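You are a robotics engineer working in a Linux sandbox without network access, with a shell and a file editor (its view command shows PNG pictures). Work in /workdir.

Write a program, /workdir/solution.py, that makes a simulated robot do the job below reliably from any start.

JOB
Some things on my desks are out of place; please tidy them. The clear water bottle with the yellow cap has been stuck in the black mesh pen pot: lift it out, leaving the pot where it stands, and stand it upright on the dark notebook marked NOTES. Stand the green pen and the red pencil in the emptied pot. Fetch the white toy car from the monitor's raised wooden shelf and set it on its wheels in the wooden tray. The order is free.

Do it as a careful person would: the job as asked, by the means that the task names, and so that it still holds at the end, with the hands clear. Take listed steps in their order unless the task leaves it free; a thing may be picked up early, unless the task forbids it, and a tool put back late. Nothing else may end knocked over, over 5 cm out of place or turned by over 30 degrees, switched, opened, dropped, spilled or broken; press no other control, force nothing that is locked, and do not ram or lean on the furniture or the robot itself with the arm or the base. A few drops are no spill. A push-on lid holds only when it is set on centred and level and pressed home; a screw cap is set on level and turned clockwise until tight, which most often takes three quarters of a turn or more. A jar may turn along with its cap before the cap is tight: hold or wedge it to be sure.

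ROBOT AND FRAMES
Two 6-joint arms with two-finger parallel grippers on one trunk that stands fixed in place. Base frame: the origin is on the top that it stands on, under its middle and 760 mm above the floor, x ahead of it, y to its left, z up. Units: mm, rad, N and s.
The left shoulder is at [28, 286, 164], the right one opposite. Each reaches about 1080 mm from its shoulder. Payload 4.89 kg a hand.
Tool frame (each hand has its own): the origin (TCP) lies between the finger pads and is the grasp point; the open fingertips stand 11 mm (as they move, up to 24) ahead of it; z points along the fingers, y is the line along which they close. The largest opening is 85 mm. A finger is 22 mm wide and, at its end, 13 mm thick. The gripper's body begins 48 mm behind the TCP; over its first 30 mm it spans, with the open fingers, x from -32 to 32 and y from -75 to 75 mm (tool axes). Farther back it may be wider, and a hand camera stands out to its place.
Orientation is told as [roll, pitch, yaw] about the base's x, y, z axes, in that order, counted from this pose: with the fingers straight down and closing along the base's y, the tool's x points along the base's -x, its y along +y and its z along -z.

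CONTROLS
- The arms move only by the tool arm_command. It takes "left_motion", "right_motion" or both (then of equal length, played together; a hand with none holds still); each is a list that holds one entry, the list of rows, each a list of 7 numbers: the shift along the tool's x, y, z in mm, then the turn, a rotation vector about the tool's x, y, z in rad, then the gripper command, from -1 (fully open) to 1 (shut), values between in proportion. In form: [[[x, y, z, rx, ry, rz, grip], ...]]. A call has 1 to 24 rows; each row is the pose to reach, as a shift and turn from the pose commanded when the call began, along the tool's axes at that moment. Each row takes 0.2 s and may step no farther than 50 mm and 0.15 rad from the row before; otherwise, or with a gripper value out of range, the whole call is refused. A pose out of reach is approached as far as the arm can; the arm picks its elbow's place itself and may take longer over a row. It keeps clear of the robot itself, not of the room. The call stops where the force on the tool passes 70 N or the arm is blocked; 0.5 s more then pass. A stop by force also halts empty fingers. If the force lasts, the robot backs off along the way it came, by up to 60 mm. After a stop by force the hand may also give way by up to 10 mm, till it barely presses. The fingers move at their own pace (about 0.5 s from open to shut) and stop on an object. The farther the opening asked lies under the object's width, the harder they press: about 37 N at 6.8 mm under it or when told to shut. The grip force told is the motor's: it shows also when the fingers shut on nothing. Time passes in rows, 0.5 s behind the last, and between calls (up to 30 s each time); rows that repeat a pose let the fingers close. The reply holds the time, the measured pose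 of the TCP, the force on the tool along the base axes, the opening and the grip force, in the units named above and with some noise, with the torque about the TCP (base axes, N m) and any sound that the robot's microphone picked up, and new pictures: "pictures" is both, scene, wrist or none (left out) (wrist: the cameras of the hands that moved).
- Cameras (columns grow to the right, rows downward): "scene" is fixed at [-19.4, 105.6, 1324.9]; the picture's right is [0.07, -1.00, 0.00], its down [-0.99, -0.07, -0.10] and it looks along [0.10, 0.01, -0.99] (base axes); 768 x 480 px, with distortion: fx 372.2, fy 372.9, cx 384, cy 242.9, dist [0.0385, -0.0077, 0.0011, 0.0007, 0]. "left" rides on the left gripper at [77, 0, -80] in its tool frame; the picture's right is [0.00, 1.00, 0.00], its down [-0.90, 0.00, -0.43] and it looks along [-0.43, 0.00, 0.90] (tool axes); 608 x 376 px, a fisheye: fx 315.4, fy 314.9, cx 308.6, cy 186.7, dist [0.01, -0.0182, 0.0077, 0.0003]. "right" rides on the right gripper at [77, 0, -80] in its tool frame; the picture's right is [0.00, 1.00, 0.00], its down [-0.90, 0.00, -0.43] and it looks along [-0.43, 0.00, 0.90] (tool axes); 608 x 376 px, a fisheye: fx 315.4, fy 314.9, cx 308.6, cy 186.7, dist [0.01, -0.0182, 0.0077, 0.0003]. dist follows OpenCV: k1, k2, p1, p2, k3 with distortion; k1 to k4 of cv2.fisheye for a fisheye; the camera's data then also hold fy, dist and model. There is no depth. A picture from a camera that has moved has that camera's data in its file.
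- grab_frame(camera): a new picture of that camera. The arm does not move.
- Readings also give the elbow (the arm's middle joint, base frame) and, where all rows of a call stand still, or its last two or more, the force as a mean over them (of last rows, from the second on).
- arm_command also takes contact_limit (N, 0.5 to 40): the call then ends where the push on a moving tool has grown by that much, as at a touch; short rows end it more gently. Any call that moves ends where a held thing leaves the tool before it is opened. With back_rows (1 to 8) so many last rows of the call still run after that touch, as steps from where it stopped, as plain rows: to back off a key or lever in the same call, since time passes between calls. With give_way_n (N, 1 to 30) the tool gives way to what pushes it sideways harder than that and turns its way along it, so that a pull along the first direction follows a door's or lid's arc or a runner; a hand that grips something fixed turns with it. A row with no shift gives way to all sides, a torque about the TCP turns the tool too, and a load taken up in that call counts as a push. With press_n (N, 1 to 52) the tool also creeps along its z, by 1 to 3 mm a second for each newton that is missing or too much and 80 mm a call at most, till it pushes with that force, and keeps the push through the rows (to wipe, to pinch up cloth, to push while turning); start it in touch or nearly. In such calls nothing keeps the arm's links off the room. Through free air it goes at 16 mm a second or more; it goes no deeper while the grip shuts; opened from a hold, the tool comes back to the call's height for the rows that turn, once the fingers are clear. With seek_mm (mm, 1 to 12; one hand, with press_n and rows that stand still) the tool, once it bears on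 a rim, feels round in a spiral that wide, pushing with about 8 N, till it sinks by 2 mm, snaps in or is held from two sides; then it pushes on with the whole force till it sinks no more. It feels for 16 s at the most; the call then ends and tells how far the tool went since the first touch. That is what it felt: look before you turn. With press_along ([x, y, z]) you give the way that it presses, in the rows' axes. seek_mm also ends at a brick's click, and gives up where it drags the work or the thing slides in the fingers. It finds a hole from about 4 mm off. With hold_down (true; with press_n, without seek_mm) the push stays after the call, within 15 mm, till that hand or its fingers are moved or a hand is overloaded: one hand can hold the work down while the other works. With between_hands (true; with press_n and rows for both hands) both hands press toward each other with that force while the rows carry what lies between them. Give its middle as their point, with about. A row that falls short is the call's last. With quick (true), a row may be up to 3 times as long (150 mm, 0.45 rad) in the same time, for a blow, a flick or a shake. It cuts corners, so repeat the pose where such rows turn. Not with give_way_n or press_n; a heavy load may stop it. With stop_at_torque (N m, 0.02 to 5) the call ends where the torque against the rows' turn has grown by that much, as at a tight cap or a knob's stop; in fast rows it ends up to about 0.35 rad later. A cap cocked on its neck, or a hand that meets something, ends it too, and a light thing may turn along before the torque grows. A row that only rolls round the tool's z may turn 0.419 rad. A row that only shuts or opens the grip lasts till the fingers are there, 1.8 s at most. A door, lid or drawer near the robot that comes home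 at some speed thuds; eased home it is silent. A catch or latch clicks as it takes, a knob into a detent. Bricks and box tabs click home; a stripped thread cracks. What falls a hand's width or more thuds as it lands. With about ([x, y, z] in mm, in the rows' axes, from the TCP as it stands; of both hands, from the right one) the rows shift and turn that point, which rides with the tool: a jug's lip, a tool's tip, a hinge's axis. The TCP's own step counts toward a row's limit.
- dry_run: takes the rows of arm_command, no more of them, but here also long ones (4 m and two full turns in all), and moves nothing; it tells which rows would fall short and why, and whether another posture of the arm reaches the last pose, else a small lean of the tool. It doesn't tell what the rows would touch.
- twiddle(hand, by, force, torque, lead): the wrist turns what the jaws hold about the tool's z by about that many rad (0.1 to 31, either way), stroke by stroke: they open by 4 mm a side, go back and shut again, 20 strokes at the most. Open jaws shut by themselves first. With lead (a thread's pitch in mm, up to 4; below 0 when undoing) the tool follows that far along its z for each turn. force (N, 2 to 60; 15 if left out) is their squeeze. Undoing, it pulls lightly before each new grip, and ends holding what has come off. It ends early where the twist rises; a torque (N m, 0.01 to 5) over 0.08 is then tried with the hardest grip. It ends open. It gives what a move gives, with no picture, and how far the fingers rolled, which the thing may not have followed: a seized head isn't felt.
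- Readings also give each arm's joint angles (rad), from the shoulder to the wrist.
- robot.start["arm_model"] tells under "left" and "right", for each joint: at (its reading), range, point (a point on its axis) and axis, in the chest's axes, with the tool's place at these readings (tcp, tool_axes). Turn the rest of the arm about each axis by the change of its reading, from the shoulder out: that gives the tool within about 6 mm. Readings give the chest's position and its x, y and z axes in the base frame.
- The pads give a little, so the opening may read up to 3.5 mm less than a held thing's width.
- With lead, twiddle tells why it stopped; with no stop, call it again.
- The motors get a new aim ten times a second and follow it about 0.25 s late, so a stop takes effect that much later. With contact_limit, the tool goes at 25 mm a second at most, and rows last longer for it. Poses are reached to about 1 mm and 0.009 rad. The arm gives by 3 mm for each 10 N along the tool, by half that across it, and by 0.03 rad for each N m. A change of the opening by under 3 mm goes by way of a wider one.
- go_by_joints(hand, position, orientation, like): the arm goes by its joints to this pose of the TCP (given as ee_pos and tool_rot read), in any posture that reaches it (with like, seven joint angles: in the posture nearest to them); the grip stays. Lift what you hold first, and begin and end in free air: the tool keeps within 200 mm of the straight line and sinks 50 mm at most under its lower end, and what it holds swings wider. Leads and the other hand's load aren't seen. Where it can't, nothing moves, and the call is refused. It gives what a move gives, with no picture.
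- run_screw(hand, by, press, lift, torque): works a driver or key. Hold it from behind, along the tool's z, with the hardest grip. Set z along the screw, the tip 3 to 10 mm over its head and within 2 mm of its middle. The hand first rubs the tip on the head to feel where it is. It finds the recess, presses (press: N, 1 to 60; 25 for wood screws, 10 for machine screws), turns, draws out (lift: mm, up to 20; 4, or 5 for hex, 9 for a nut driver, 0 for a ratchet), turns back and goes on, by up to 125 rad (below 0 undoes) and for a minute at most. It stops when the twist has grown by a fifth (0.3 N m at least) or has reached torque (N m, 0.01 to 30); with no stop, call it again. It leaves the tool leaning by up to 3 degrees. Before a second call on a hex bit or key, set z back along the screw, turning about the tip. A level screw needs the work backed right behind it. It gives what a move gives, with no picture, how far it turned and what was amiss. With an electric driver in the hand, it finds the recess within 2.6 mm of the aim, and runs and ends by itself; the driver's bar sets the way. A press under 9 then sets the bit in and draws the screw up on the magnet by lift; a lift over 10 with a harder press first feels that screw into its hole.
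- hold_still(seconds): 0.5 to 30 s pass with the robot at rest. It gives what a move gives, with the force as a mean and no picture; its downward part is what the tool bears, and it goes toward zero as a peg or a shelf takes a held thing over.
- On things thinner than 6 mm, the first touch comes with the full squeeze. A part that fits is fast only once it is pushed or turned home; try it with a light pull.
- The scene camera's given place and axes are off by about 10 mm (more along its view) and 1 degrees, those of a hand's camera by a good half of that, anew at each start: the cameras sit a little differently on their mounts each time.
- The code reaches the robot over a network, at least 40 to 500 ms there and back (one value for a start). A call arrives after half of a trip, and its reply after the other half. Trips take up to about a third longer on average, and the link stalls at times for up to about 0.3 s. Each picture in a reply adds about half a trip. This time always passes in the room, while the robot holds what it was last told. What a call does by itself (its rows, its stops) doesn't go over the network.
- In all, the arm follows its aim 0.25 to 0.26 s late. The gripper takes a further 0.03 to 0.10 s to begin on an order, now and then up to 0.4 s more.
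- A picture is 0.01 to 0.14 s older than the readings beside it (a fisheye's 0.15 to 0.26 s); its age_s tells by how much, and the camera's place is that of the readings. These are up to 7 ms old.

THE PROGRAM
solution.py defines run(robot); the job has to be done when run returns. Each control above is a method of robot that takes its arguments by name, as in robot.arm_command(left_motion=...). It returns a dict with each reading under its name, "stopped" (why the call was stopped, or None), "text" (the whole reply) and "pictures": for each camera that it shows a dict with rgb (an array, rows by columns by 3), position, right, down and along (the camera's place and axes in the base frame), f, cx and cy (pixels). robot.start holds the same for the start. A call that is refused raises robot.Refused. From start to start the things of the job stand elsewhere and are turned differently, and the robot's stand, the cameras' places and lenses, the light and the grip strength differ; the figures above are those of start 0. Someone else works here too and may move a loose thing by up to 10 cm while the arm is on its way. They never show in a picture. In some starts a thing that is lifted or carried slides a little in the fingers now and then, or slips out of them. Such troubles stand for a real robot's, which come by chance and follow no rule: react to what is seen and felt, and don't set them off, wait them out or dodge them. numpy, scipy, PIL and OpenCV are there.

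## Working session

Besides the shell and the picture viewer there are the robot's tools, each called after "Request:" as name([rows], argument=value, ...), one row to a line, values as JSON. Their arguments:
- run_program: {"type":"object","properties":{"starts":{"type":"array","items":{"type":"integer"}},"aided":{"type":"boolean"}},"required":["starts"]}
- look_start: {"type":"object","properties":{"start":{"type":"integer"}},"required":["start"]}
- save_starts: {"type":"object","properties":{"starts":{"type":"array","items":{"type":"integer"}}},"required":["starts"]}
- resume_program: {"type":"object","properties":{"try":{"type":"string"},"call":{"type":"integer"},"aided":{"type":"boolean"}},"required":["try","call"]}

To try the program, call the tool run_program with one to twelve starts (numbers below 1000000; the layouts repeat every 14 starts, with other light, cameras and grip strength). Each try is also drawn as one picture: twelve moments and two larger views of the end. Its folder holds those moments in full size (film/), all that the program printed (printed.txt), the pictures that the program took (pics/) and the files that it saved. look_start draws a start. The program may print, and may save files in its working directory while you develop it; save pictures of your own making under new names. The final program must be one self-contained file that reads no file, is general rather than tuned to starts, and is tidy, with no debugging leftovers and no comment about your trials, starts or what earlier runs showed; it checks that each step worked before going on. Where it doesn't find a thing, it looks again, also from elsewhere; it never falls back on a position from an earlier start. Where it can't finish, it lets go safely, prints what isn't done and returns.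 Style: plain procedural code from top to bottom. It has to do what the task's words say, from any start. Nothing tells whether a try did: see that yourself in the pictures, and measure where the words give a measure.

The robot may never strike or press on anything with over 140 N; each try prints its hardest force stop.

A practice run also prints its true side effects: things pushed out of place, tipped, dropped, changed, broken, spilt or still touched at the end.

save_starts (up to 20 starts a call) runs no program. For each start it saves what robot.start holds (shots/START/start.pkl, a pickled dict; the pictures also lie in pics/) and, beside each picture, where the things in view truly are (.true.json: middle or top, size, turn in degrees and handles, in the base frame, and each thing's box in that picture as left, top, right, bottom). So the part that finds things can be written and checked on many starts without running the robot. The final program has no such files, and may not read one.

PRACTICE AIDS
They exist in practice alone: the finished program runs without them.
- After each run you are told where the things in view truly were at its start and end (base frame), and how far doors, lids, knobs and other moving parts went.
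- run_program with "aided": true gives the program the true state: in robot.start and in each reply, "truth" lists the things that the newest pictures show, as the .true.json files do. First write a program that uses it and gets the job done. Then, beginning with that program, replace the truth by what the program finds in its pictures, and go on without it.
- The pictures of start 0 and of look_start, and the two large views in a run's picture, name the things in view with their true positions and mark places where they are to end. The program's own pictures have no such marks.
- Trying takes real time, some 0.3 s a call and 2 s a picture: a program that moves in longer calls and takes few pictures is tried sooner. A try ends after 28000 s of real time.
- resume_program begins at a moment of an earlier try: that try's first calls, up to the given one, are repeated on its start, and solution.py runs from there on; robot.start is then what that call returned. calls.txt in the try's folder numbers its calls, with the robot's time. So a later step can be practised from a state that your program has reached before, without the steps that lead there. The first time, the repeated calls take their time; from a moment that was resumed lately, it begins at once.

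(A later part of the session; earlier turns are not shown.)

```bash
cd /workdir/dev; cat p1_motion.py p2_camera.py
```

```text
import math
from contextlib import suppress
from itertools import combinations, product
from types import SimpleNamespace

import cv2
import numpy as np
from scipy.optimize import least_squares
from scipy.spatial import cKDTree
from scipy.spatial.transform import Rotation

# A pose is (x, y, z, yaw, lean) in mm and degrees; the fingers always close along a level line.
# With lean > 0 they point ahead along yaw and the camera is underneath, with lean < 0 it is on top.
UP, LEVEL = np.array([0.0, 0.0, 1.0]), np.array([1.0, 1.0, 0.0])
FINGERS_DOWN = np.diag([-1.0, 1.0, -1.0])
SIDE = {"left": 1.0, "right": -1.0}
UPPER_ARM, FOREARM, WRIST_OFFSET, WRIST_LINK, TOOL_LENGTH = 425.0, 392.0, 134.0, 100.0, 242.0
FULL_OPENING = 85.0
TRAVEL_Z = 400.0

# Balls (x, y, z, radius in tool axes) that cover the hand with its camera, and its fingers.
HAND = [(0, 55, -55, 22), (0, -55, -55, 22), (0, 0, -85, 42), (0, 0, -130, 42), (0, 0, -180, 42), (0, 0, -242, 58),
        (82, 0, -88, 22)]
FINGERS = [(0, 30, 0, 30), (0, -30, 0, 30)]
# The robot's camera mast between the arms: x, y, radius and top.
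MAST = (-20, 0, 25, 1400)
BASE_RADIUS = 80.0

# Places to look round from: direction and distance from the arm's base, yaw and lean (mirrored for the right arm).
FRONT_LOOKOUTS = [(-25, 470, -25, -20), (-52, 640, -72, -20), (-72, 520, -142, -15), (-60, 330, -130, -10),
                  (-35, 270, -60, -20), (-50, 380, -10, -10)]
SIDE_LOOKOUTS = [(75, 330, 85, 15), (95, 340, 95, 10), (105, 370, 105, 15), (115, 330, 95, 15)]
SPARE_LOOKOUTS = [(-50, 380, -80, 5), (-75, 400, -75, 0), (-62, 680, -110, -10), (-35, 560, -35, 0), (0, 380, 20, -10),
                  (10, 300, 90, -15), (45, 300, 110, -15)]

# Sizes of the things. A stick has a coloured barrel, and its ends stand out from that by a short and a long overhang.
BOXES = {"notebook": (210.0, 155.0, 13.0), "tray": (200.0, 130.0, 45.0)}
STICKS = {"pen": SimpleNamespace(barrel=82.0, overhang=(9.0, 51.0), radius=5.0),
          "pencil": SimpleNamespace(barrel=135.0, overhang=(13.0, 24.0), radius=4.0)}
POT_RADIUS, POT_HEIGHT, POT_FLOOR = 40.0, 96.0, 4.0
BOTTLE_RADIUS, CAP_HEIGHT, CAP_WIDTH = 32.0, 210.0, 31.0
CAR_LENGTH, CAR_WIDTH, CAR_HEIGHT, CAR_MIDDLE = 74.0, 27.0, 20.0, 12.0
# A window or wheel on the car's left half, two white spots beside it and the way it faces: ahead, left and up of its middle.
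CAR_MARKS = np.array([[(-22, 4, 4), (-30, 4, 2), (-4, 4, 9), (0, 0, 1)],
                      [(-14, 4, 8), (-30, 4, 2), (-7, 4, 9), (0, 0, 1)],
                      [(10.5, 4, 5.5), (0, 4, 9), (21, 4, 2), (0, 0, 1)],
                      [(0, 11, 4.5), (-5, 13, -3), (5, 13, -3), (0, 0.9, 0.4)],
                      [(-24, 13.5, -6.5), (-14, 13, -5), (-33, 12, -5), (0, 1, 0)],
                      [(23, 13.5, -6.5), (13, 13, -5), (32, 12, -5), (0, 1, 0)],
                      [(-24, 12, -10.5), (-14, 11, -8), (-24, 5, -8), (0, 0, -1)],
                      [(23, 12, -10.5), (13, 11, -8), (23, 5, -8), (0, 0, -1)]])
FLOORS = {"notebook": 13.0, "tray": 6.0}
# Whatever rests higher than this is on the monitor's shelf.
SHELF_HEIGHT = 125.0

# A stick is pinched this far from the end that goes into the pot.
PINCH_TO_FOOT, STICK_OPENING = 110.0, 28.0
# The car is carried at one lean, and rolled over by going from one to another.
CAR_LEAN, ROLL_LEANS = -42.0, (-50.0, 35.0)

# The steps, under the name of what the camera looks for.
STEPS = {"cap": "bottle onto the notebook", "car": "car into the tray", "pen": "pen into the pot", "pencil": "pencil into the pot"}
# A step is given up after so many attempts in a round; a search that finds nothing counts as four.
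ROUNDS, ATTEMPTS = 3, 12

state = SimpleNamespace()


class Trouble(Exception):
    """A step did not work out."""


# ---------------------------------------------------------------- geometry of arm and hand

def flat(degrees):
    return np.array([math.cos(math.radians(degrees)), math.sin(math.radians(degrees)), 0.0])


def bearing(vector):
    return math.degrees(math.atan2(vector[1], vector[0]))


def wrap(degrees, around=0.0):
    return around + (degrees - around + 180.0) % 360.0 - 180.0


def half_wrap(degrees, around=0.0):
    return around + (degrees - around + 90.0) % 180.0 - 90.0


def unit(vector):
    return vector / np.linalg.norm(vector)


def make_pose(point, yaw, lean):
    return np.array([point[0], point[1], point[2], yaw, lean], float)


def shifted(pose, by):
    return make_pose(pose[:3] + by, pose[3], pose[4])


def tool_axes(pose):
    ahead, lean = flat(pose[3]), math.radians(pose[4])
    along = ahead * math.sin(lean) - UP * math.cos(lean)
    return np.column_stack([-ahead * math.cos(lean) - UP * math.sin(lean), flat(pose[3] + 90), along])


def tip_length(opening):
    """How far the fingertips stand ahead of the TCP."""
    return float(np.interp(opening, [10, 35, 55, 75, 85], [24.3, 23.4, 20.1, 14.8, 11.0]))


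def tip_drop(opening, lean):
    """How far the lowest corner of the fingertips lies under the TCP."""
    return tip_length(opening) * math.cos(math.radians(lean)) + 11.0 * abs(math.sin(math.radians(lean)))


def arm_base(hand):
    point = state.robot.start["arm_model"][hand]["point"][0]
    return np.array(point) + state.robot.start["chest position"]


def heading(hand, pose):
    """Direction in which the arm points when the tool is at this pose."""
    reach = pose[:3] - TOOL_LENGTH * tool_axes(pose)[:, 2] - arm_base(hand)
    sine = min(1.0, WRIST_OFFSET / max(math.hypot(reach[0], reach[1]), 1.0))
    return wrap(bearing(reach), 40 * SIDE[hand]) + SIDE[hand] * math.degrees(math.asin(sine))


def unwound(hand, pose):
    """The same pose with the yaw that the last joint can reach."""
    return make_pose(pose, wrap(pose[3], heading(hand, pose)), pose[4])


def arm_points(hand, pose):
    """The elbow and the wrist's three corners for a pose, or None where the joints would be near their ends."""
    axes, base = tool_axes(pose), arm_base(hand)
    ahead = flat(heading(hand, pose))
    left = np.array([-ahead[1], ahead[0], 0.0])
    wrist = pose[:3] - TOOL_LENGTH * axes[:, 2]
    link = np.cross(axes[:, 2], left)
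    if math.hypot(*(wrist - base)[:2]) < WRIST_OFFSET + 50 or np.linalg.norm(link) < 0.35:
        return None
    link = unit(link)
    inner = wrist - WRIST_LINK * link
    out, high = (inner - base) @ ahead, inner[2] - base[2]
    span = math.hypot(out, high)
    if not 170 < span < UPPER_ARM + FOREARM - 15 or link @ axes[:, 0] > math.cos(math.radians(14)):
        return None
    rise = math.atan2(high, out) + math.acos((UPPER_ARM**2 + span**2 - FOREARM**2) / (2 * UPPER_ARM * span))
    elbow = base + UPPER_ARM * (math.cos(rise) * ahead + math.sin(rise) * UP)
    return elbow, inner + SIDE[hand] * WRIST_OFFSET * left, inner, wrist


# ---------------------------------------------------------------- moving

def call(control, **arguments):
    try:
        reply = getattr(state.robot, control)(**arguments)
    except state.robot.Refused as refusal:
        raise Trouble(f"the robot refused a call ({refusal})") from refusal
    if "left_ee_pos" in reply:
        state.reading = reply
    return reply


def tool_frame(hand):
    turn = Rotation.from_euler("xyz", state.reading[hand + "_tool_rot"]).as_matrix()
    return np.array(state.reading[hand + "_ee_pos"], float), turn @ FINGERS_DOWN


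def pose_now(hand):
    _, pitch, yaw = np.degrees(state.reading[hand + "_tool_rot"])
    return unwound(hand, make_pose(state.reading[hand + "_ee_pos"], yaw, -pitch))


def gap(hand):
    return state.reading[hand + "_finger_gap"]


def rows_for(hand, poses):
    origin, axes = tool_frame(hand)
    grip = 1.0 - 2.0 * state.opening[hand] / FULL_OPENING
    return [[*(axes.T @ (pose[:3] - origin)).tolist(),
             *Rotation.from_matrix(axes.T @ tool_axes(pose)).as_rotvec().tolist(), grip] for pose in poses]


def subdivide(poses, step, turn):
    """Poses along the straight legs through the given ones, at most step mm and turn degrees apart."""
    result = []
    for a, b in zip(poses, poses[1:]):
        count = math.ceil(max(np.linalg.norm(b[:3] - a[:3]) / step, np.linalg.norm(b[3:] - a[3:]) / turn, 1e-6))
        result += [a + (b - a) * (i + 1) / count for i in range(count)]
    return result


def move(hand, poses, step=40.0, **options):
    """Go through the poses in straight legs. Returns why the arm stopped early, or None."""
    todo = subdivide([pose_now(hand), *poses], step, 7.0)
    while todo:
        reply = call("arm_command", **{hand + "_motion": [rows_for(hand, todo[:22])]}, **options)
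        if reply["stopped"]:
            return reply["stopped"]
        todo = todo[22:]
    return None


def go(hand, poses, step=40.0):
    """Move through free air and make sure that the tool has arrived."""
    stopped = move(hand, poses, step)
    error = pose_now(hand) - poses[-1]
    if stopped or np.linalg.norm(error[:3]) > 12 or np.abs(wrap(error[3:])).max() > 4:
        raise Trouble(f"the {hand} arm did not get where it should ({stopped or 'it fell short'})")


def feel(hand, poses, limit):
    """Go slowly through the poses until the tool touches something. Returns whether it did."""
    stopped = move(hand, poses, 4.0, contact_limit=limit)
    if stopped and "force" not in stopped:
        raise Trouble(stopped)
    return bool(stopped)


def set_opening(hand, opening):
    state.opening[hand] = float(np.clip(opening, 0.0, FULL_OPENING))
    row = [0.0] * 6 + [1.0 - 2.0 * state.opening[hand] / FULL_OPENING]
    call("arm_command", **{hand + "_motion": [[row] * 3]})
    return gap(hand)


def can_follow(hand, poses):
    """Whether the arm can go through these poses without meeting the robot or the end of a joint."""
    try:
        reply = call("dry_run", **{hand + "_motion": [rows_for(hand, poses)]})
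    except Trouble:
        return False
    return "would fall short" not in reply["text"]


# ---------------------------------------------------------------- keeping clear of things

def obstacles():
    """Upright posts (x, y, radius, top) for everything that stands about."""
    posts = [[*state.places[name].middle[:2], radius, state.places[name].middle[2] + extra]
             for name, radius, extra in (("cap", BOTTLE_RADIUS, -25), ("cap", 17, 9), ("pot", POT_RADIUS, 3))
             if name in state.places]
    return np.array([MAST, *state.posts, *posts])


def clearance(hand, poses, load=FINGERS):
    """Least room round the arm on the legs through these poses. The load lists more balls that ride on the tool."""
    riding, balls = np.array(HAND + load, float), []
    for pose in [poses[0], *subdivide(poses, 40.0, 15.0)]:
        joints = arm_points(hand, pose)
        if joints is None:
            return -math.inf
        balls.append(np.column_stack([riding[:, :3] @ tool_axes(pose).T + pose[:3], riding[:, 3]]))
        balls += [np.column_stack([np.linspace(a, b, 5), np.full(5, 55.0)]) for a, b in zip(joints, joints[1:])]
    x, y, z, radius = np.vstack(balls).T[..., None]
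    post_x, post_y, post_radius, top = obstacles().T
    aside = np.maximum(np.hypot(x - post_x, y - post_y) - post_radius, 0)
    return (np.hypot(aside, np.maximum(z - top, 0)) - radius).min()


def around_base(hand, direction, distance, z, yaw, lean):
    return make_pose(arm_base(hand) * LEVEL + distance * flat(direction) + z * UP, yaw, lean)


def from_base(hand, point):
    """Direction and distance of a point from the arm's base."""
    way = point[:2] - arm_base(hand)[:2]
    return wrap(bearing(way), 40 * SIDE[hand]), np.linalg.norm(way)


def route(hand, start, goal, load=FINGERS, lowest=320.0):
    """Up, round the arm's base and down to the goal, as direct and low as leaves room. Returns the poses and the room."""
    goal, best = unwound(hand, goal), None
    for reach, height in product((math.inf, 400.0, 300.0), [*np.arange(lowest, TRAVEL_Z, 70.0), TRAVEL_Z]):
        ends = np.array([[*from_base(hand, pose), max(pose[2], height), *pose[3:]] for pose in (start, goal)])
        steps = np.linspace(*ends, 2 + int(np.ptp(ends[:, 0]) // 20))
        if reach < ends[:, 1].max():
            steps[:, 1] = np.minimum(steps[:, 1], reach)
            steps = [ends[0], *steps, ends[1]]
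        arc = [around_base(hand, *step) for step in steps]
        room = clearance(hand, arc, load)
        if best is None or room > best[1] + 3:
            best = [*arc, goal], room
        if room > 25:
            break
    return best


def travel(hand, goal, load=FINGERS, lowest=320.0, step=40.0):
    poses, room = route(hand, pose_now(hand), goal, load, lowest)
    if room < min(0, clearance(hand, poses[:1], load)):
        raise Trouble(f"there is no room for the {hand} arm on its way")
    go(hand, poses, step)


def park(hand):
    """Swing an arm out to its own side, which also turns its shoulder away from the middle of the desk."""
    direction, distance = (50.0, 480.0) if hand == "left" else (-85.0, 600.0)
    travel(hand, around_base(hand, direction, distance, TRAVEL_Z + 20, direction, 0), lowest=TRAVEL_Z + 20)


# ---------------------------------------------------------------- the hand cameras

def camera(view, mount=None):
    """Place and axes (right, down, along) of a view's camera, corrected for how it sits on the hand."""
    mount = state.mount[view.hand] if mount is None else mount
    axes = np.array([view.right, view.down, view.along])
    return view.position + mount[3:] @ axes, Rotation.from_rotvec(mount[:3]).as_matrix() @ axes


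def rays(view, pixels, mount=None):
    lens = np.array([[view.f, 0, view.cx], [0, view.fy, view.cy], [0, 0, 1]])
    plain = cv2.fisheye.undistortPoints(np.array(pixels, float).reshape(-1, 1, 2), lens, np.array(view.dist))[:, 0]
    directions = np.column_stack([plain, np.ones(len(plain))]) @ camera(view, mount)[1]
    return directions / np.linalg.norm(directions, axis=1, keepdims=True)


def on_level(view, pixels, z, mount=None):
    """Where the rays through these pixels meet the level z."""
    place, directions = camera(view, mount)[0], rays(view, pixels, mount)
    return place + directions * ((z - place[2]) / np.minimum(directions[:, 2], -0.05))[:, None]


def project(view, points):
    place, axes = camera(view)
    x, y, z = np.moveaxis((points - place) @ axes.T, -1, 0)
    radius = np.hypot(x, y) + 1e-9
    angle = np.arctan2(radius, z)
    scale = angle * np.polyval([*view.dist[::-1], 1.0], np.minimum(angle, 1.3)**2) / radius
    return np.stack([view.cx + view.f * x * scale, view.cy + view.fy * y * scale], -1).astype(np.float32)


def unhidden(view):
    """Mask of the pixels that the gripper does not cover."""
    mask = np.full(view.rgb.shape[:2], 255, np.uint8)
    origin, axes = view.tool
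    inner, tip = view.gap / 2, tip_length(view.gap)
    for half, ys, zs in ((12, (inner, inner + 14), (tip - 42, tip)), (15, (inner - 2, inner + 30), (tip - 60, tip - 32)),
                         (18, (50, 70), (-65, -30))):
        for side in (1, -1):
            corners = np.array([[x, side * y, z] for x in (-half, half) for y in ys for z in zs]) @ axes.T + origin
            cv2.fillConvexPoly(mask, cv2.convexHull(project(view, corners).astype(np.int32)), 0)
    return cv2.erode(mask, np.ones((13, 13), np.uint8))


def sample(view, points):
    """Colours that the view shows at a grid of points; NaN where it does not see them."""
    pixels = project(view, points)
    colours = cv2.remap(view.rgb.astype(np.float32), pixels, None, cv2.INTER_LINEAR)
    colours[cv2.remap(unhidden(view), pixels, None, cv2.INTER_LINEAR) < 255] = np.nan
    return colours


def grid(centre, yaw, along, across):
    """Level grid of points round the centre: columns run along yaw, rows across it."""
    return centre + along[None, :, None] * flat(yaw) + across[:, None, None] * flat(yaw + 90)


def crossing(sights):
    """The point nearest to some lines of sight (place, direction), and by how far the worst one misses it."""
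    across = [np.eye(3) - np.outer(direction, direction) for _, direction in sights]
    point = np.linalg.lstsq(sum(across), sum(m @ place for m, (place, _) in zip(across, sights)), rcond=None)[0]
    return point, max(np.linalg.norm(m @ (point - place)) for m, (place, _) in zip(across, sights))


def calibrate(views):
    """Find how the camera sits on the hand: the desk's grain must fall on the same spots in all views."""
    sift = cv2.SIFT_create(1500, contrastThreshold=0.015)
    features = [sift.detectAndCompute(cv2.cvtColor(view.rgb, cv2.COLOR_RGB2GRAY), unhidden(view)) for view in views]
    matched = []
    for (a, (keys_a, codes_a)), (b, (keys_b, codes_b)) in combinations(zip(views, features), 2):
        pairs = np.array([[keys_a[best.queryIdx].pt, keys_b[best.trainIdx].pt]
                          for best, second in cv2.BFMatcher().knnMatch(codes_a, codes_b, k=2)
                          if best.distance < 0.8 * second.distance]).reshape(-1, 2, 2)
        if len(pairs):
            matched.append((a, b, pairs))
    if not matched:
        return

    def misfit(mount):
        return np.concatenate([on_level(a, pairs[:, 0], 0, mount) - on_level(b, pairs[:, 1], 0, mount)
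                               for a, b, pairs in matched])[:, :2]

    mount = np.zeros(6)
    spread = np.array([0.01] * 3 + [5.0] * 3)
    for limit in (30.0, 8.0, 3.0):
        near = np.linalg.norm(misfit(mount), axis=1) < limit
        mount = least_squares(lambda m: np.append(misfit(m)[near], m / spread), mount, x_scale=spread,
                              loss="cauchy", f_scale=limit / 4).x
    if near.sum() >= 40:
        state.mount[views[0].hand] = mount
    state.cal = near.sum(), np.median(np.linalg.norm(misfit(mount), axis=1)[near])  #dev


def depth_points(first, second):
    """Points in space from two views that were taken side by side."""
    (place, axes), other = camera(first), camera(second)[0]
    side, apart = unit(other - place), np.linalg.norm(other - place)
    ahead = unit(axes[2] - (axes[2] @ side) * side)
    pitch, most = 1 / 300, 96
    across, down = np.meshgrid(np.arange(-290 - most, 290) * pitch, np.arange(-210, 210) * pitch)
    directions = (np.sin(across)[..., None] * side + np.cos(across)[..., None]
                  * (np.cos(down)[..., None] * ahead + np.sin(down)[..., None] * np.cross(ahead, side)))
    colours = [sample(view, camera(view)[0] + 100 * directions) for view in (first, second)]
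    matcher = cv2.StereoSGBM_create(0, most, 5, P1=400, P2=4000, disp12MaxDiff=1, uniquenessRatio=15,
                                    speckleWindowSize=150, speckleRange=1, mode=cv2.STEREO_SGBM_MODE_HH)
    shift = matcher.compute(*[np.nan_to_num(c).astype(np.uint8) for c in colours]) / 16.0
    seen = cv2.erode(np.isfinite(colours[0] + colours[1]).all(-1).astype(np.uint8), np.ones((9, 25), np.uint8)) > 0
    grey = cv2.GaussianBlur(np.nan_to_num(colours[0]).mean(-1), (0, 0), 1.0)
    sure = seen & (shift > 6) & (cv2.blur(np.abs(cv2.Sobel(grey, -1, 1, 0)), (5, 5)) > 8)
    angle = shift[sure] * pitch
    return place + directions[sure] * (apart * np.cos(across[sure] - angle) / np.sin(angle))[:, None]


def solid_points(pairs):
    """Points on things above the desk, 10 mm apart, that more views see than see through."""
    clouds = [depth_points(*pair) for pair in pairs]
    cells, counts = np.unique(np.round(np.vstack(clouds) / 10), axis=0, return_counts=True)
    points, votes = 10 * cells[(counts >= 6) & (cells[:, 2] > 2)], 0
    for (view, _), cloud in zip(pairs, clouds):
        nearest, place = np.full((110, 170), np.inf), camera(view)[0]
        cloud_bins, bins = (tuple(np.clip(project(view, some)[:, ::-1] // 4 + 4, 0, (109, 169)).astype(int).T) for some in (cloud, points))
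        np.minimum.at(nearest, cloud_bins, np.linalg.norm(cloud - place, axis=1))
        beyond = nearest[bins] / np.linalg.norm(points - place, axis=1) - 1
        votes += (np.abs(beyond) < 0.04) * 1 - ((beyond >= 0.04) & np.isfinite(beyond))
    points = points[votes > 0]
    return points[cKDTree(points).query_ball_point(points, 21, return_length=True) >= 6]
```

```bash
cd /workdir/dev; cat p3_find.py
```

```text
# ---------------------------------------------------------------- finding things in the pictures

def tint(colours, name):
    """How much each colour looks like that of the named thing, from 0 to 1."""
    red, green, blue = np.moveaxis(colours / (colours.sum(-1, keepdims=True) + 20.0), -1, 0)
    value = {"pen": lambda: (green - np.maximum(red, blue)) / 0.08,
             "pencil": lambda: (red - 2 * green + blue) / 0.25,
             "cap": lambda: (green - blue - np.maximum(red - green, 4 * (green - red))) / 0.13,
             "tray": lambda: 1.4 - np.hypot(red - green - 0.1, green - blue - 0.11) / 0.05,
             "notebook": lambda: 1.6 - np.hypot(red - blue - 0.02, 2 * green - red - blue) / 0.05}[name]()
    return np.clip(value, 0.0, 1.0)


def top_view(views, centre, half, pitch, yaw=0.0):
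    """Square picture of the level through the centre, merged from the views; what lies on that level comes out sharp."""
    steps = np.arange(-round(half / pitch), round(half / pitch) + 1) * pitch
    layers = np.sort([sample(view, grid(centre, yaw, steps, steps)) for view in views], axis=0)
    count = np.isfinite(layers).sum(0, keepdims=True)
    return sum(np.take_along_axis(layers, np.maximum(middle, 0), 0)[0] for middle in ((count - 1) // 2, count // 2)) / 2


def best_match(picture, centre, half, pitch, rate):
    """Score, place and yaw at which a top view, turned every way, is rated highest within half of its centre."""
    picture, middle, best = np.nan_to_num(picture).astype(np.float32), len(picture) // 2, (-1.0, centre, 0.0)
    near = cv2.circle(np.zeros(picture.shape[:2], np.uint8), (middle, middle), int(half / pitch), 1, -1)
    for yaw in np.arange(0.0, 180.0, 3.0):
        turned = cv2.warpAffine(picture, cv2.getRotationMatrix2D((middle, middle), yaw, 1), near.shape)
        _, score, _, (column, row) = cv2.minMaxLoc(rate(turned), near)
        if score > best[0]:
            best = score, centre + pitch * ((column - middle) * flat(yaw) + (row - middle) * flat(yaw + 90)), yaw
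    return best


def find_box(views, name):
    """The notebook or the tray: four straight edges of the right size round a patch of the right colour."""
    pitch, (length, width, height) = 3.0, BOXES[name]
    long, short = int(length / pitch) | 1, int(width / pitch) | 1

    def rate(turned):
        seen, sides = (turned[..., 3] > 0.99).astype(np.float32), []
        for axis, size, apart in ((0, (long, 1), short // 2), (1, (1, short), long // 2)):
            both = np.roll(seen, 1, axis) * np.roll(seen, -1, axis)
            step = np.clip(np.roll(turned[..., :2], 1, axis) - np.roll(turned[..., :2], -1, axis), -1, 1)
            edge = np.maximum(*(np.abs(cv2.blur(step[..., i] * both, size)) for i in (0, 1)))
            edge = cv2.dilate(edge / np.maximum(cv2.blur(both, size), 0.5), np.ones((3, 3), np.uint8))
            sides += [np.roll(edge, apart, axis), np.roll(edge, -apart, axis)]
        colour = cv2.blur(turned[..., 2], (long, short)) / np.maximum(cv2.blur(seen, (long, short)), 0.5)
        return (np.min(sides, 0) + np.mean(sides, 0)) / 2 * colour

    spots = np.array([on_level(view, [view.cx, view.cy - 40], height)[0] for view in views])
    centre = spots.mean(0)
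    half = 220 + np.linalg.norm(spots - centre, axis=1).max()
    colours = top_view(views, centre, half + 135, pitch)
    total = colours.sum(-1) + 20
    layers = [np.log(total) / 0.2, (colours[..., 0] - colours[..., 2]) / total / 0.025,
              tint(colours, name) * np.clip((720 - total) / 120, 0, 1), np.isfinite(total)]
    score, middle, yaw = best_match(np.dstack(layers), centre, half, pitch, rate)
    state.dbg = score  #dev
    return SimpleNamespace(middle=middle, yaw=yaw) if score > 0.42 else None


def inside(box, name, point, margin):
    """Whether a point lies over the notebook or the tray, at least so far from its edges."""
    length, width, _ = BOXES[name]
    way = point - box.middle
    return abs(way @ flat(box.yaw)) < length / 2 - margin and abs(way @ flat(box.yaw + 90)) < width / 2 - margin


def floor_under(point):
    """Height of the desk, the notebook or the tray's floor under a point."""
    return max((z for name, z in FLOORS.items() if name in state.places and inside(state.places[name], name, point, 0)), default=0.0)


def find_pot(views, half):
    """The middle of the pot's rim near its last place, as a thin dark ring that the views agree on."""
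    centre, steps = state.places["pot"].middle, np.arange(-48.0, 49.0)
    radius, angle = np.hypot(*np.meshgrid(steps, steps)), np.arctan2(*np.meshgrid(steps, steps))
    off_rim = np.abs(radius - POT_RADIUS + 1.5)
    sectors = [np.floor(angle / np.pi * 6) == sector for sector in range(-6, 6)]
    rings = [(sector & (np.abs(off_rim - 4) < 1.5), sector & (off_rim < 1.2)) for sector in sectors]
    kernels = [beside / beside.sum() - rim / rim.sum() for beside, rim in rings]
    scores = []
    for view in views:
        light = np.log(top_view([view], centre, half + 50, 1.0)[..., 0] + 12)
        seen, light = np.isfinite(light).astype(np.float32), np.nan_to_num(light)
        whole = np.array([cv2.filter2D(seen, -1, np.abs(kernel), borderType=cv2.BORDER_CONSTANT) > 1.99 for kernel in kernels])
        darker = np.array([np.clip(cv2.filter2D(light, -1, kernel) / 0.3, -1, 1) for kernel in kernels])
        scores.append((whole * darker).sum(0) / np.maximum(whole.sum(0), 9))
    _, score, _, (column, row) = cv2.minMaxLoc(np.sort(scores, 0)[-2:].mean(0))
    state.dbg = score  #dev
    middle = len(scores[0]) // 2
    return SimpleNamespace(middle=centre + [column - middle, row - middle, 0]) if score > 0.42 else None


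def coloured_run(view, name, middle, yaw):
    """Both ends of the coloured barrel of a pen or pencil near a guessed line, as they fall on its level."""
    along, across = np.arange(-140.0, 141.0), np.arange(-16.0, 17.0)
    for _ in range(2):
        colour = tint(sample(view, grid(middle, yaw, along, across)), name)
        hidden = np.isnan(colour[16])
        colour = np.nan_to_num(colour)
        ridge = np.maximum(colour[9:24] - np.maximum(np.median(colour[:8], 0), np.median(colour[25:], 0)), 0)
        strength = cv2.blur(ridge, (3, 5)).max(0)
        on = cv2.morphologyEx((strength > 0.45 * np.median(strength[110:171])).astype(np.uint8)[None], cv2.MORPH_CLOSE,
                              np.ones((1, 11), np.uint8))
        labels = cv2.connectedComponents(on)[1][0]
        run = np.flatnonzero(labels == labels[140])
        if not labels[140] or len(run) < 30:
            return None
        rows, columns = np.meshgrid(across[9:24], along[run], indexing="ij")
        slope, offset = np.polyfit(columns.ravel(), rows.ravel(), 1, w=ridge[:, run].ravel() + 1e-6)
        ends = np.array([middle + s * flat(yaw) + (offset + slope * s) * flat(yaw + 90) for s in along[run[[0, -1]]]])
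        middle, yaw = ends.mean(0), bearing(ends[1] - ends[0])
    return None if hidden[max(run[0] - 5, 0):run[-1] + 6].any() else ends


def stick_in(view, name):
    """Ends of the coloured barrel of a pen or pencil in one view, as they fall on the level where it would lie."""
    pitch, half, barrel = 2.0, 380.0, STICKS[name].barrel
    around = on_level(view, [view.cx, view.cy - 40], STICKS[name].radius)[0]

    def rate(turned):
        line = cv2.blur(turned, (1, 3))
        ridge = np.clip(line - np.maximum(np.roll(line, 6, 0), np.roll(line, -6, 0)), 0, 0.6) / 0.6
        return cv2.blur(ridge, (int(0.9 * barrel / pitch) | 1, 1))

    score, middle, yaw = best_match(tint(top_view([view], around, half + 80, pitch), name), around, half, pitch, rate)
    state.dbg = score  #dev
    return coloured_run(view, name, middle, yaw) if score > 0.4 else None


def sight(view, point):
    place = camera(view)[0]
    return place, unit(point - place)


def find_barrel(views, name):
    """Ends of a stick's barrel and the views that agree on them. Three must agree if a part of it is covered."""
    stick, found = STICKS[name], []
    for view in views:
        if name not in view.barrels:
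            view.barrels[name] = stick_in(view, name)
    seen = [(view, view.barrels[name]) for view in views if view.barrels[name] is not None]
    for group in (group for size in (2, 3) for group in combinations(seen, size)):
        way = group[0][1][1] - group[0][1][0]
        lines = [[sight(view, end) for end in (ends if (ends[1] - ends[0]) @ way > 0 else ends[::-1])] for view, ends in group]
        ends, misses = map(np.array, zip(*[crossing(sights) for sights in zip(*lines)]))
        length, lying = np.linalg.norm(ends[1] - ends[0]), floor_under(ends.mean(0)) + stick.radius
        misfit = misses.max() + 0.3 * abs(length - stick.barrel)
        parallax = max(np.linalg.norm(a[0][1] - b[0][1]) for a, b in combinations(lines, 2))
        whole = misfit < 4 and -12 < ends[:, 2].min() and ends[:, 2].max() < 125
        covered = len(group) == 3 and misses.max() < 2.5 and np.abs(ends[:, 2] - lying).max() < 12 and length < stick.barrel - 12
        if parallax > 0.2 and (whole or covered):
            if ends[:, 2].mean() < lying + 7:
                ends = np.mean([[place + way * (lying - place[2]) / way[2] for place, way in line] for line in lines], 0)
            found.append((misfit - 2 * len(group) - 2 * parallax + 10 * covered, ends, [view for view, _ in group]))
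    return min(found, key=lambda entry: entry[0])[1:] if found else (None, [])


def find_stick(views, name):
    """A lying pen or pencil: both its ends, and the pull that gets it out from under anything that covers one."""
    ends, views = find_barrel(views, name)
    if ends is None:
        return None
    posts = np.array([*obstacles(), *[(*arm_base(hand)[:2], BASE_RADIUS, 0) for hand in SIDE]])
    room, ends = zip(*sorted(((np.min(np.linalg.norm(posts[:, :2] - end[:2], axis=1) - posts[:, 2]), end) for end in ends),
                             key=lambda entry: entry[0]))
    way, (short, long) = unit(ends[1] - ends[0]), STICKS[name].overhang
    missing = STICKS[name].barrel - np.linalg.norm(ends[1] - ends[0])
    state.dbg = round(missing), np.round(room), len(views)  #dev
    if missing > 14:
        ends = np.array([ends[0] - (missing + long) * way, ends[1] + short * way])
        pull = (missing + long + 15) * way
        return SimpleNamespace(middle=ends.mean(0), ends=ends, overhangs=(long, short), pull=pull) if room[0] < 25 else None
    contrasts = []
    for end, out in ((ends[0], -way), (ends[1], way)):
        points = end + np.linspace(short + 3, long - 3, 12)[None, :, None] * out
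        points = points + np.array([-10, -1, 1, 10])[:, None, None] * unit(np.cross(way, UP))
        light = np.log(np.array([sample(view, points) for view in views]) + 15)
        contrasts.append(np.abs(np.nan_to_num(light[:, 1] + light[:, 2] - light[:, 0] - light[:, 3]).mean(1)).sum())
    state.dbg += (np.round(contrasts, 1),)  #dev
    first, last = (long, short) if contrasts[0] > contrasts[1] else (short, long)
    ends = np.array([ends[0] - first * way, ends[1] + last * way])
    return SimpleNamespace(middle=ends.mean(0), ends=ends, overhangs=(first, last), pull=np.zeros(3))


def barrel_end(view, name, start, way):
    """How far the coloured barrel of a stick seems to reach from a point along a line, or None if it is not there."""
    along, across = np.arange(20.0, 140.0), np.arange(-14.0, 15.0)
    points = start + along[None, :, None] * way + across[:, None, None] * view.tool[1][:, 1]
    colour = np.nan_to_num(tint(sample(view, points), name))
    ridge = cv2.blur(colour, (1, 3))[8:21].max(0) - np.minimum(colour[:4].mean(0), colour[-4:].mean(0))
    on = cv2.morphologyEx(np.uint8(ridge > 0.5 * max(np.percentile(ridge, 90), 0.5))[None], cv2.MORPH_CLOSE, np.ones((1, 9), np.uint8))
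    count, _, runs, _ = cv2.connectedComponentsWithStats(on)
    first, _, length = max(runs[1:, :3].tolist(), key=lambda run: run[2], default=(0, 0, 0))
    return along[first + length - 1] if length >= 12 else None


def leaning_in_pot(views, name, pot):
    """The way that a stick leans in the pot, or None unless all views show its barrel in there, well above the floor."""
    steps, spots = np.arange(-POT_RADIUS, POT_RADIUS + 1), []
    within = np.hypot(*np.meshgrid(steps, steps)) < POT_RADIUS
    for z in range(45, 96, 10):
        points = grid(pot * LEVEL + z * UP, 0, steps, steps)
        layers = np.array([cv2.blur(tint(sample(view, points), name), (3, 3)) for view in views])
        agreed = within & (np.isfinite(layers).sum(0) >= 2) & (np.nan_to_num(layers, nan=1.0).min(0) > 0.55)
        if agreed.any():
            spots.append(points[agreed].mean(0))
    state.dbg = np.round([spot - pot * LEVEL for spot in spots]).tolist()  #dev
    return bearing(spots[-1] - pot) if len(spots) >= 2 else None


def patches_in(view, name):
    """Outlines and lines of sight of the patches that have the colour of the cap or of the car."""
    colours, visible = cv2.GaussianBlur(view.rgb, (0, 0), 0.8).astype(float), unhidden(view)
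    if name == "cap":
        yellow = tint(colours, name)
        masks = [cv2.morphologyEx(np.uint8(mask), cv2.MORPH_OPEN, np.ones((3, 3), np.uint8))
                 for mask in (yellow > 0.5, (yellow > 0.3) | (colours[..., :2].min(-1) > 240))]
    else:
        white = colours.min(-1) * (colours.min(-1) > 0.78 * colours.max(-1))
        masks = [cv2.morphologyEx(np.uint8(white > limit), cv2.MORPH_CLOSE, np.ones((5, 5), np.uint8))
                 for limit in (235, 210, 180, 150, 125, 100, 75)]
    border = cv2.erode(visible, np.ones((3, 3), np.uint8), borderValue=0) == 0
    patches = []
    for mask in masks:
        for outline in cv2.findContours(mask * visible, cv2.RETR_EXTERNAL, cv2.CHAIN_APPROX_NONE)[0]:
            hull = cv2.convexHull(outline)
            moments = cv2.moments(hull)
            if moments["m00"] > 120 and not border[outline[:, 0, 1], outline[:, 0, 0]].any():
                direction = rays(view, [moments["m10"] / moments["m00"], moments["m01"] / moments["m00"]])[0]
                patches.append(SimpleNamespace(view=view, hull=hull[:, 0], sight=(camera(view)[0], direction)))
    return patches


def cap_from(patch, z):
    """The bottle's cap, if the patch has its size and shape when it lies on this level."""
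    place, direction = patch.sight
    distance = (z - place[2]) / direction[2]
    radii = np.linalg.norm(rays(patch.view, patch.hull) - direction, axis=1) * distance
    if z > 22 and radii.min() > 13 and 15 < radii.max() < 19.5:
        return SimpleNamespace(middle=place + distance * direction)
    return None


def refind_cap(view, near):
    """The middle of the cap in one close view. Where two searches have led to the same place, that outweighs this view."""
    caps = filter(None, (cap_from(patch, near[2]) for patch in patches_in(view, "cap")))
    found = [cap.middle for cap in caps if np.linalg.norm(cap.middle - near) < 13]
    if not found and np.linalg.norm(near - state.missed_cap) > 10:
        state.missed_cap = near.copy()
        raise Trouble("the cap is not where it was")
    return np.median(found or [near], axis=0)


def car_from(patch, z):
    """A guess at the car, if the patch has about its size when it lies on this level."""
    corners = on_level(patch.view, patch.hull, z)[:, :2].astype(np.float32)
    middle, size, yaw = cv2.minAreaRect(corners)
    (length, width), yaw = (size, yaw) if size[0] > size[1] else (size[::-1], yaw + 90)
    # A slanting view adds the car's flank to its outline.
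    longer, wider = (CAR_HEIGHT * abs(patch.sight[1] @ flat(way) / patch.sight[1][2]) for way in (yaw, yaw + 90))
    if -10 < length - CAR_LENGTH < 8 + longer and 12 < width < CAR_WIDTH + 8 + wider:
        return SimpleNamespace(middle=np.array([*middle, z]), yaw=yaw)
    return None


def guesses(views, name):
    """Places at which several views show a patch like the cap or the car, those with most views first."""
    measure, spots = cap_from if name == "cap" else car_from, []
    for a, b in combinations([patch for view in views for patch in patches_in(view, name)], 2):
        normal, apart = np.cross(a.sight[1], b.sight[1]), a.sight[0] - b.sight[0]
        if a.view is not b.view and np.linalg.norm(normal) > 0.1 and abs(apart @ unit(normal)) < 5:
            point = crossing([a.sight, b.sight])[0]
            if -15 < point[2] < a.sight[0][2] - 60 and measure(a, point[2]) and measure(b, point[2]):
                spots.append((point, a, b))
    while spots:
        groups = [({id(patch.view): patch for other, *pair in spots if np.linalg.norm(other - point) < 20 for patch in pair}, point)
                  for point, _, _ in spots]
        group, centre = max(groups, key=lambda entry: len(entry[0]))
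        spots = [spot for spot in spots if np.linalg.norm(spot[0] - centre) >= 20]
        steepest_first = sorted(group.values(), key=lambda patch: patch.sight[1][2])
        z = crossing([patch.sight for patch in steepest_first])[0][2]
        yield from [guess for guess in (measure(patch, z) for patch in steepest_first) if guess][:1]


def fit_car(views, guess):
    """The place, yaw and roll near a guess at which the car's windows and wheels show best, or None if they do not."""
    marks, steps = np.concatenate([CAR_MARKS, CAR_MARKS * [1, -1, 1]]), np.arange(-10.0, 11.0, 2.0)
    spots = guess.middle + np.array(list(product(steps, steps, steps[::2])))
    angles = np.array(list(product((0, 90, 118, 180, -118, -90), guess.yaw + np.array([-5, 0, 5, 175, 180, 185]))))
    turned = np.einsum("aij,mpj->ampi", Rotation.from_euler("xz", angles, degrees=True).as_matrix(), marks)
    total = weight = 0.0
    for view in views:
        light = np.log(sample(view, spots[:, None] + turned[:, :, :3].reshape(-1, 3)).min(-1) + 15)
        light = light.reshape(len(spots), len(angles), len(marks), 3)
        contrast = np.clip(light[..., 1:].min(-1) - light[..., 0], -0.5, 1.0)
        facing = np.minimum(turned[:, :, 3] @ sight(view, guess.middle)[1], 0)**2 * np.isfinite(contrast)
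        total, weight = total + (facing * np.nan_to_num(contrast)).sum(-1), weight + facing.sum(-1)
    scores = total / (weight + 1.0)
    roll, yaw = angles[scores.max(0).argmax()]
    spot, angle = np.nonzero((scores > 0.93 * scores.max()) & (np.abs(angles - [roll, yaw]).sum(1) < 15))
    state.dbg = scores.max(0).reshape(6, 6).max(1).round(2)  #dev
    if scores.max() < 0.5:
        return None
    return SimpleNamespace(middle=spots[spot].mean(0), roll=roll, yaw=angles[angle, 1].mean(), score=scores.max())


def find(views, name):
    """A thing in these views, or None. It has a middle, and a yaw or ends if it is long."""
    if name == "cap":
        return next(guesses(views, name), None)
    if name == "car":
        return max(filter(None, (fit_car(views, guess) for guess in guesses(views, name))), key=lambda car: car.score, default=None)
    if name in STICKS:
        return find_stick(views, name)
    return find_pot(views, 110) if name == "pot" else find_box(views, name)
```

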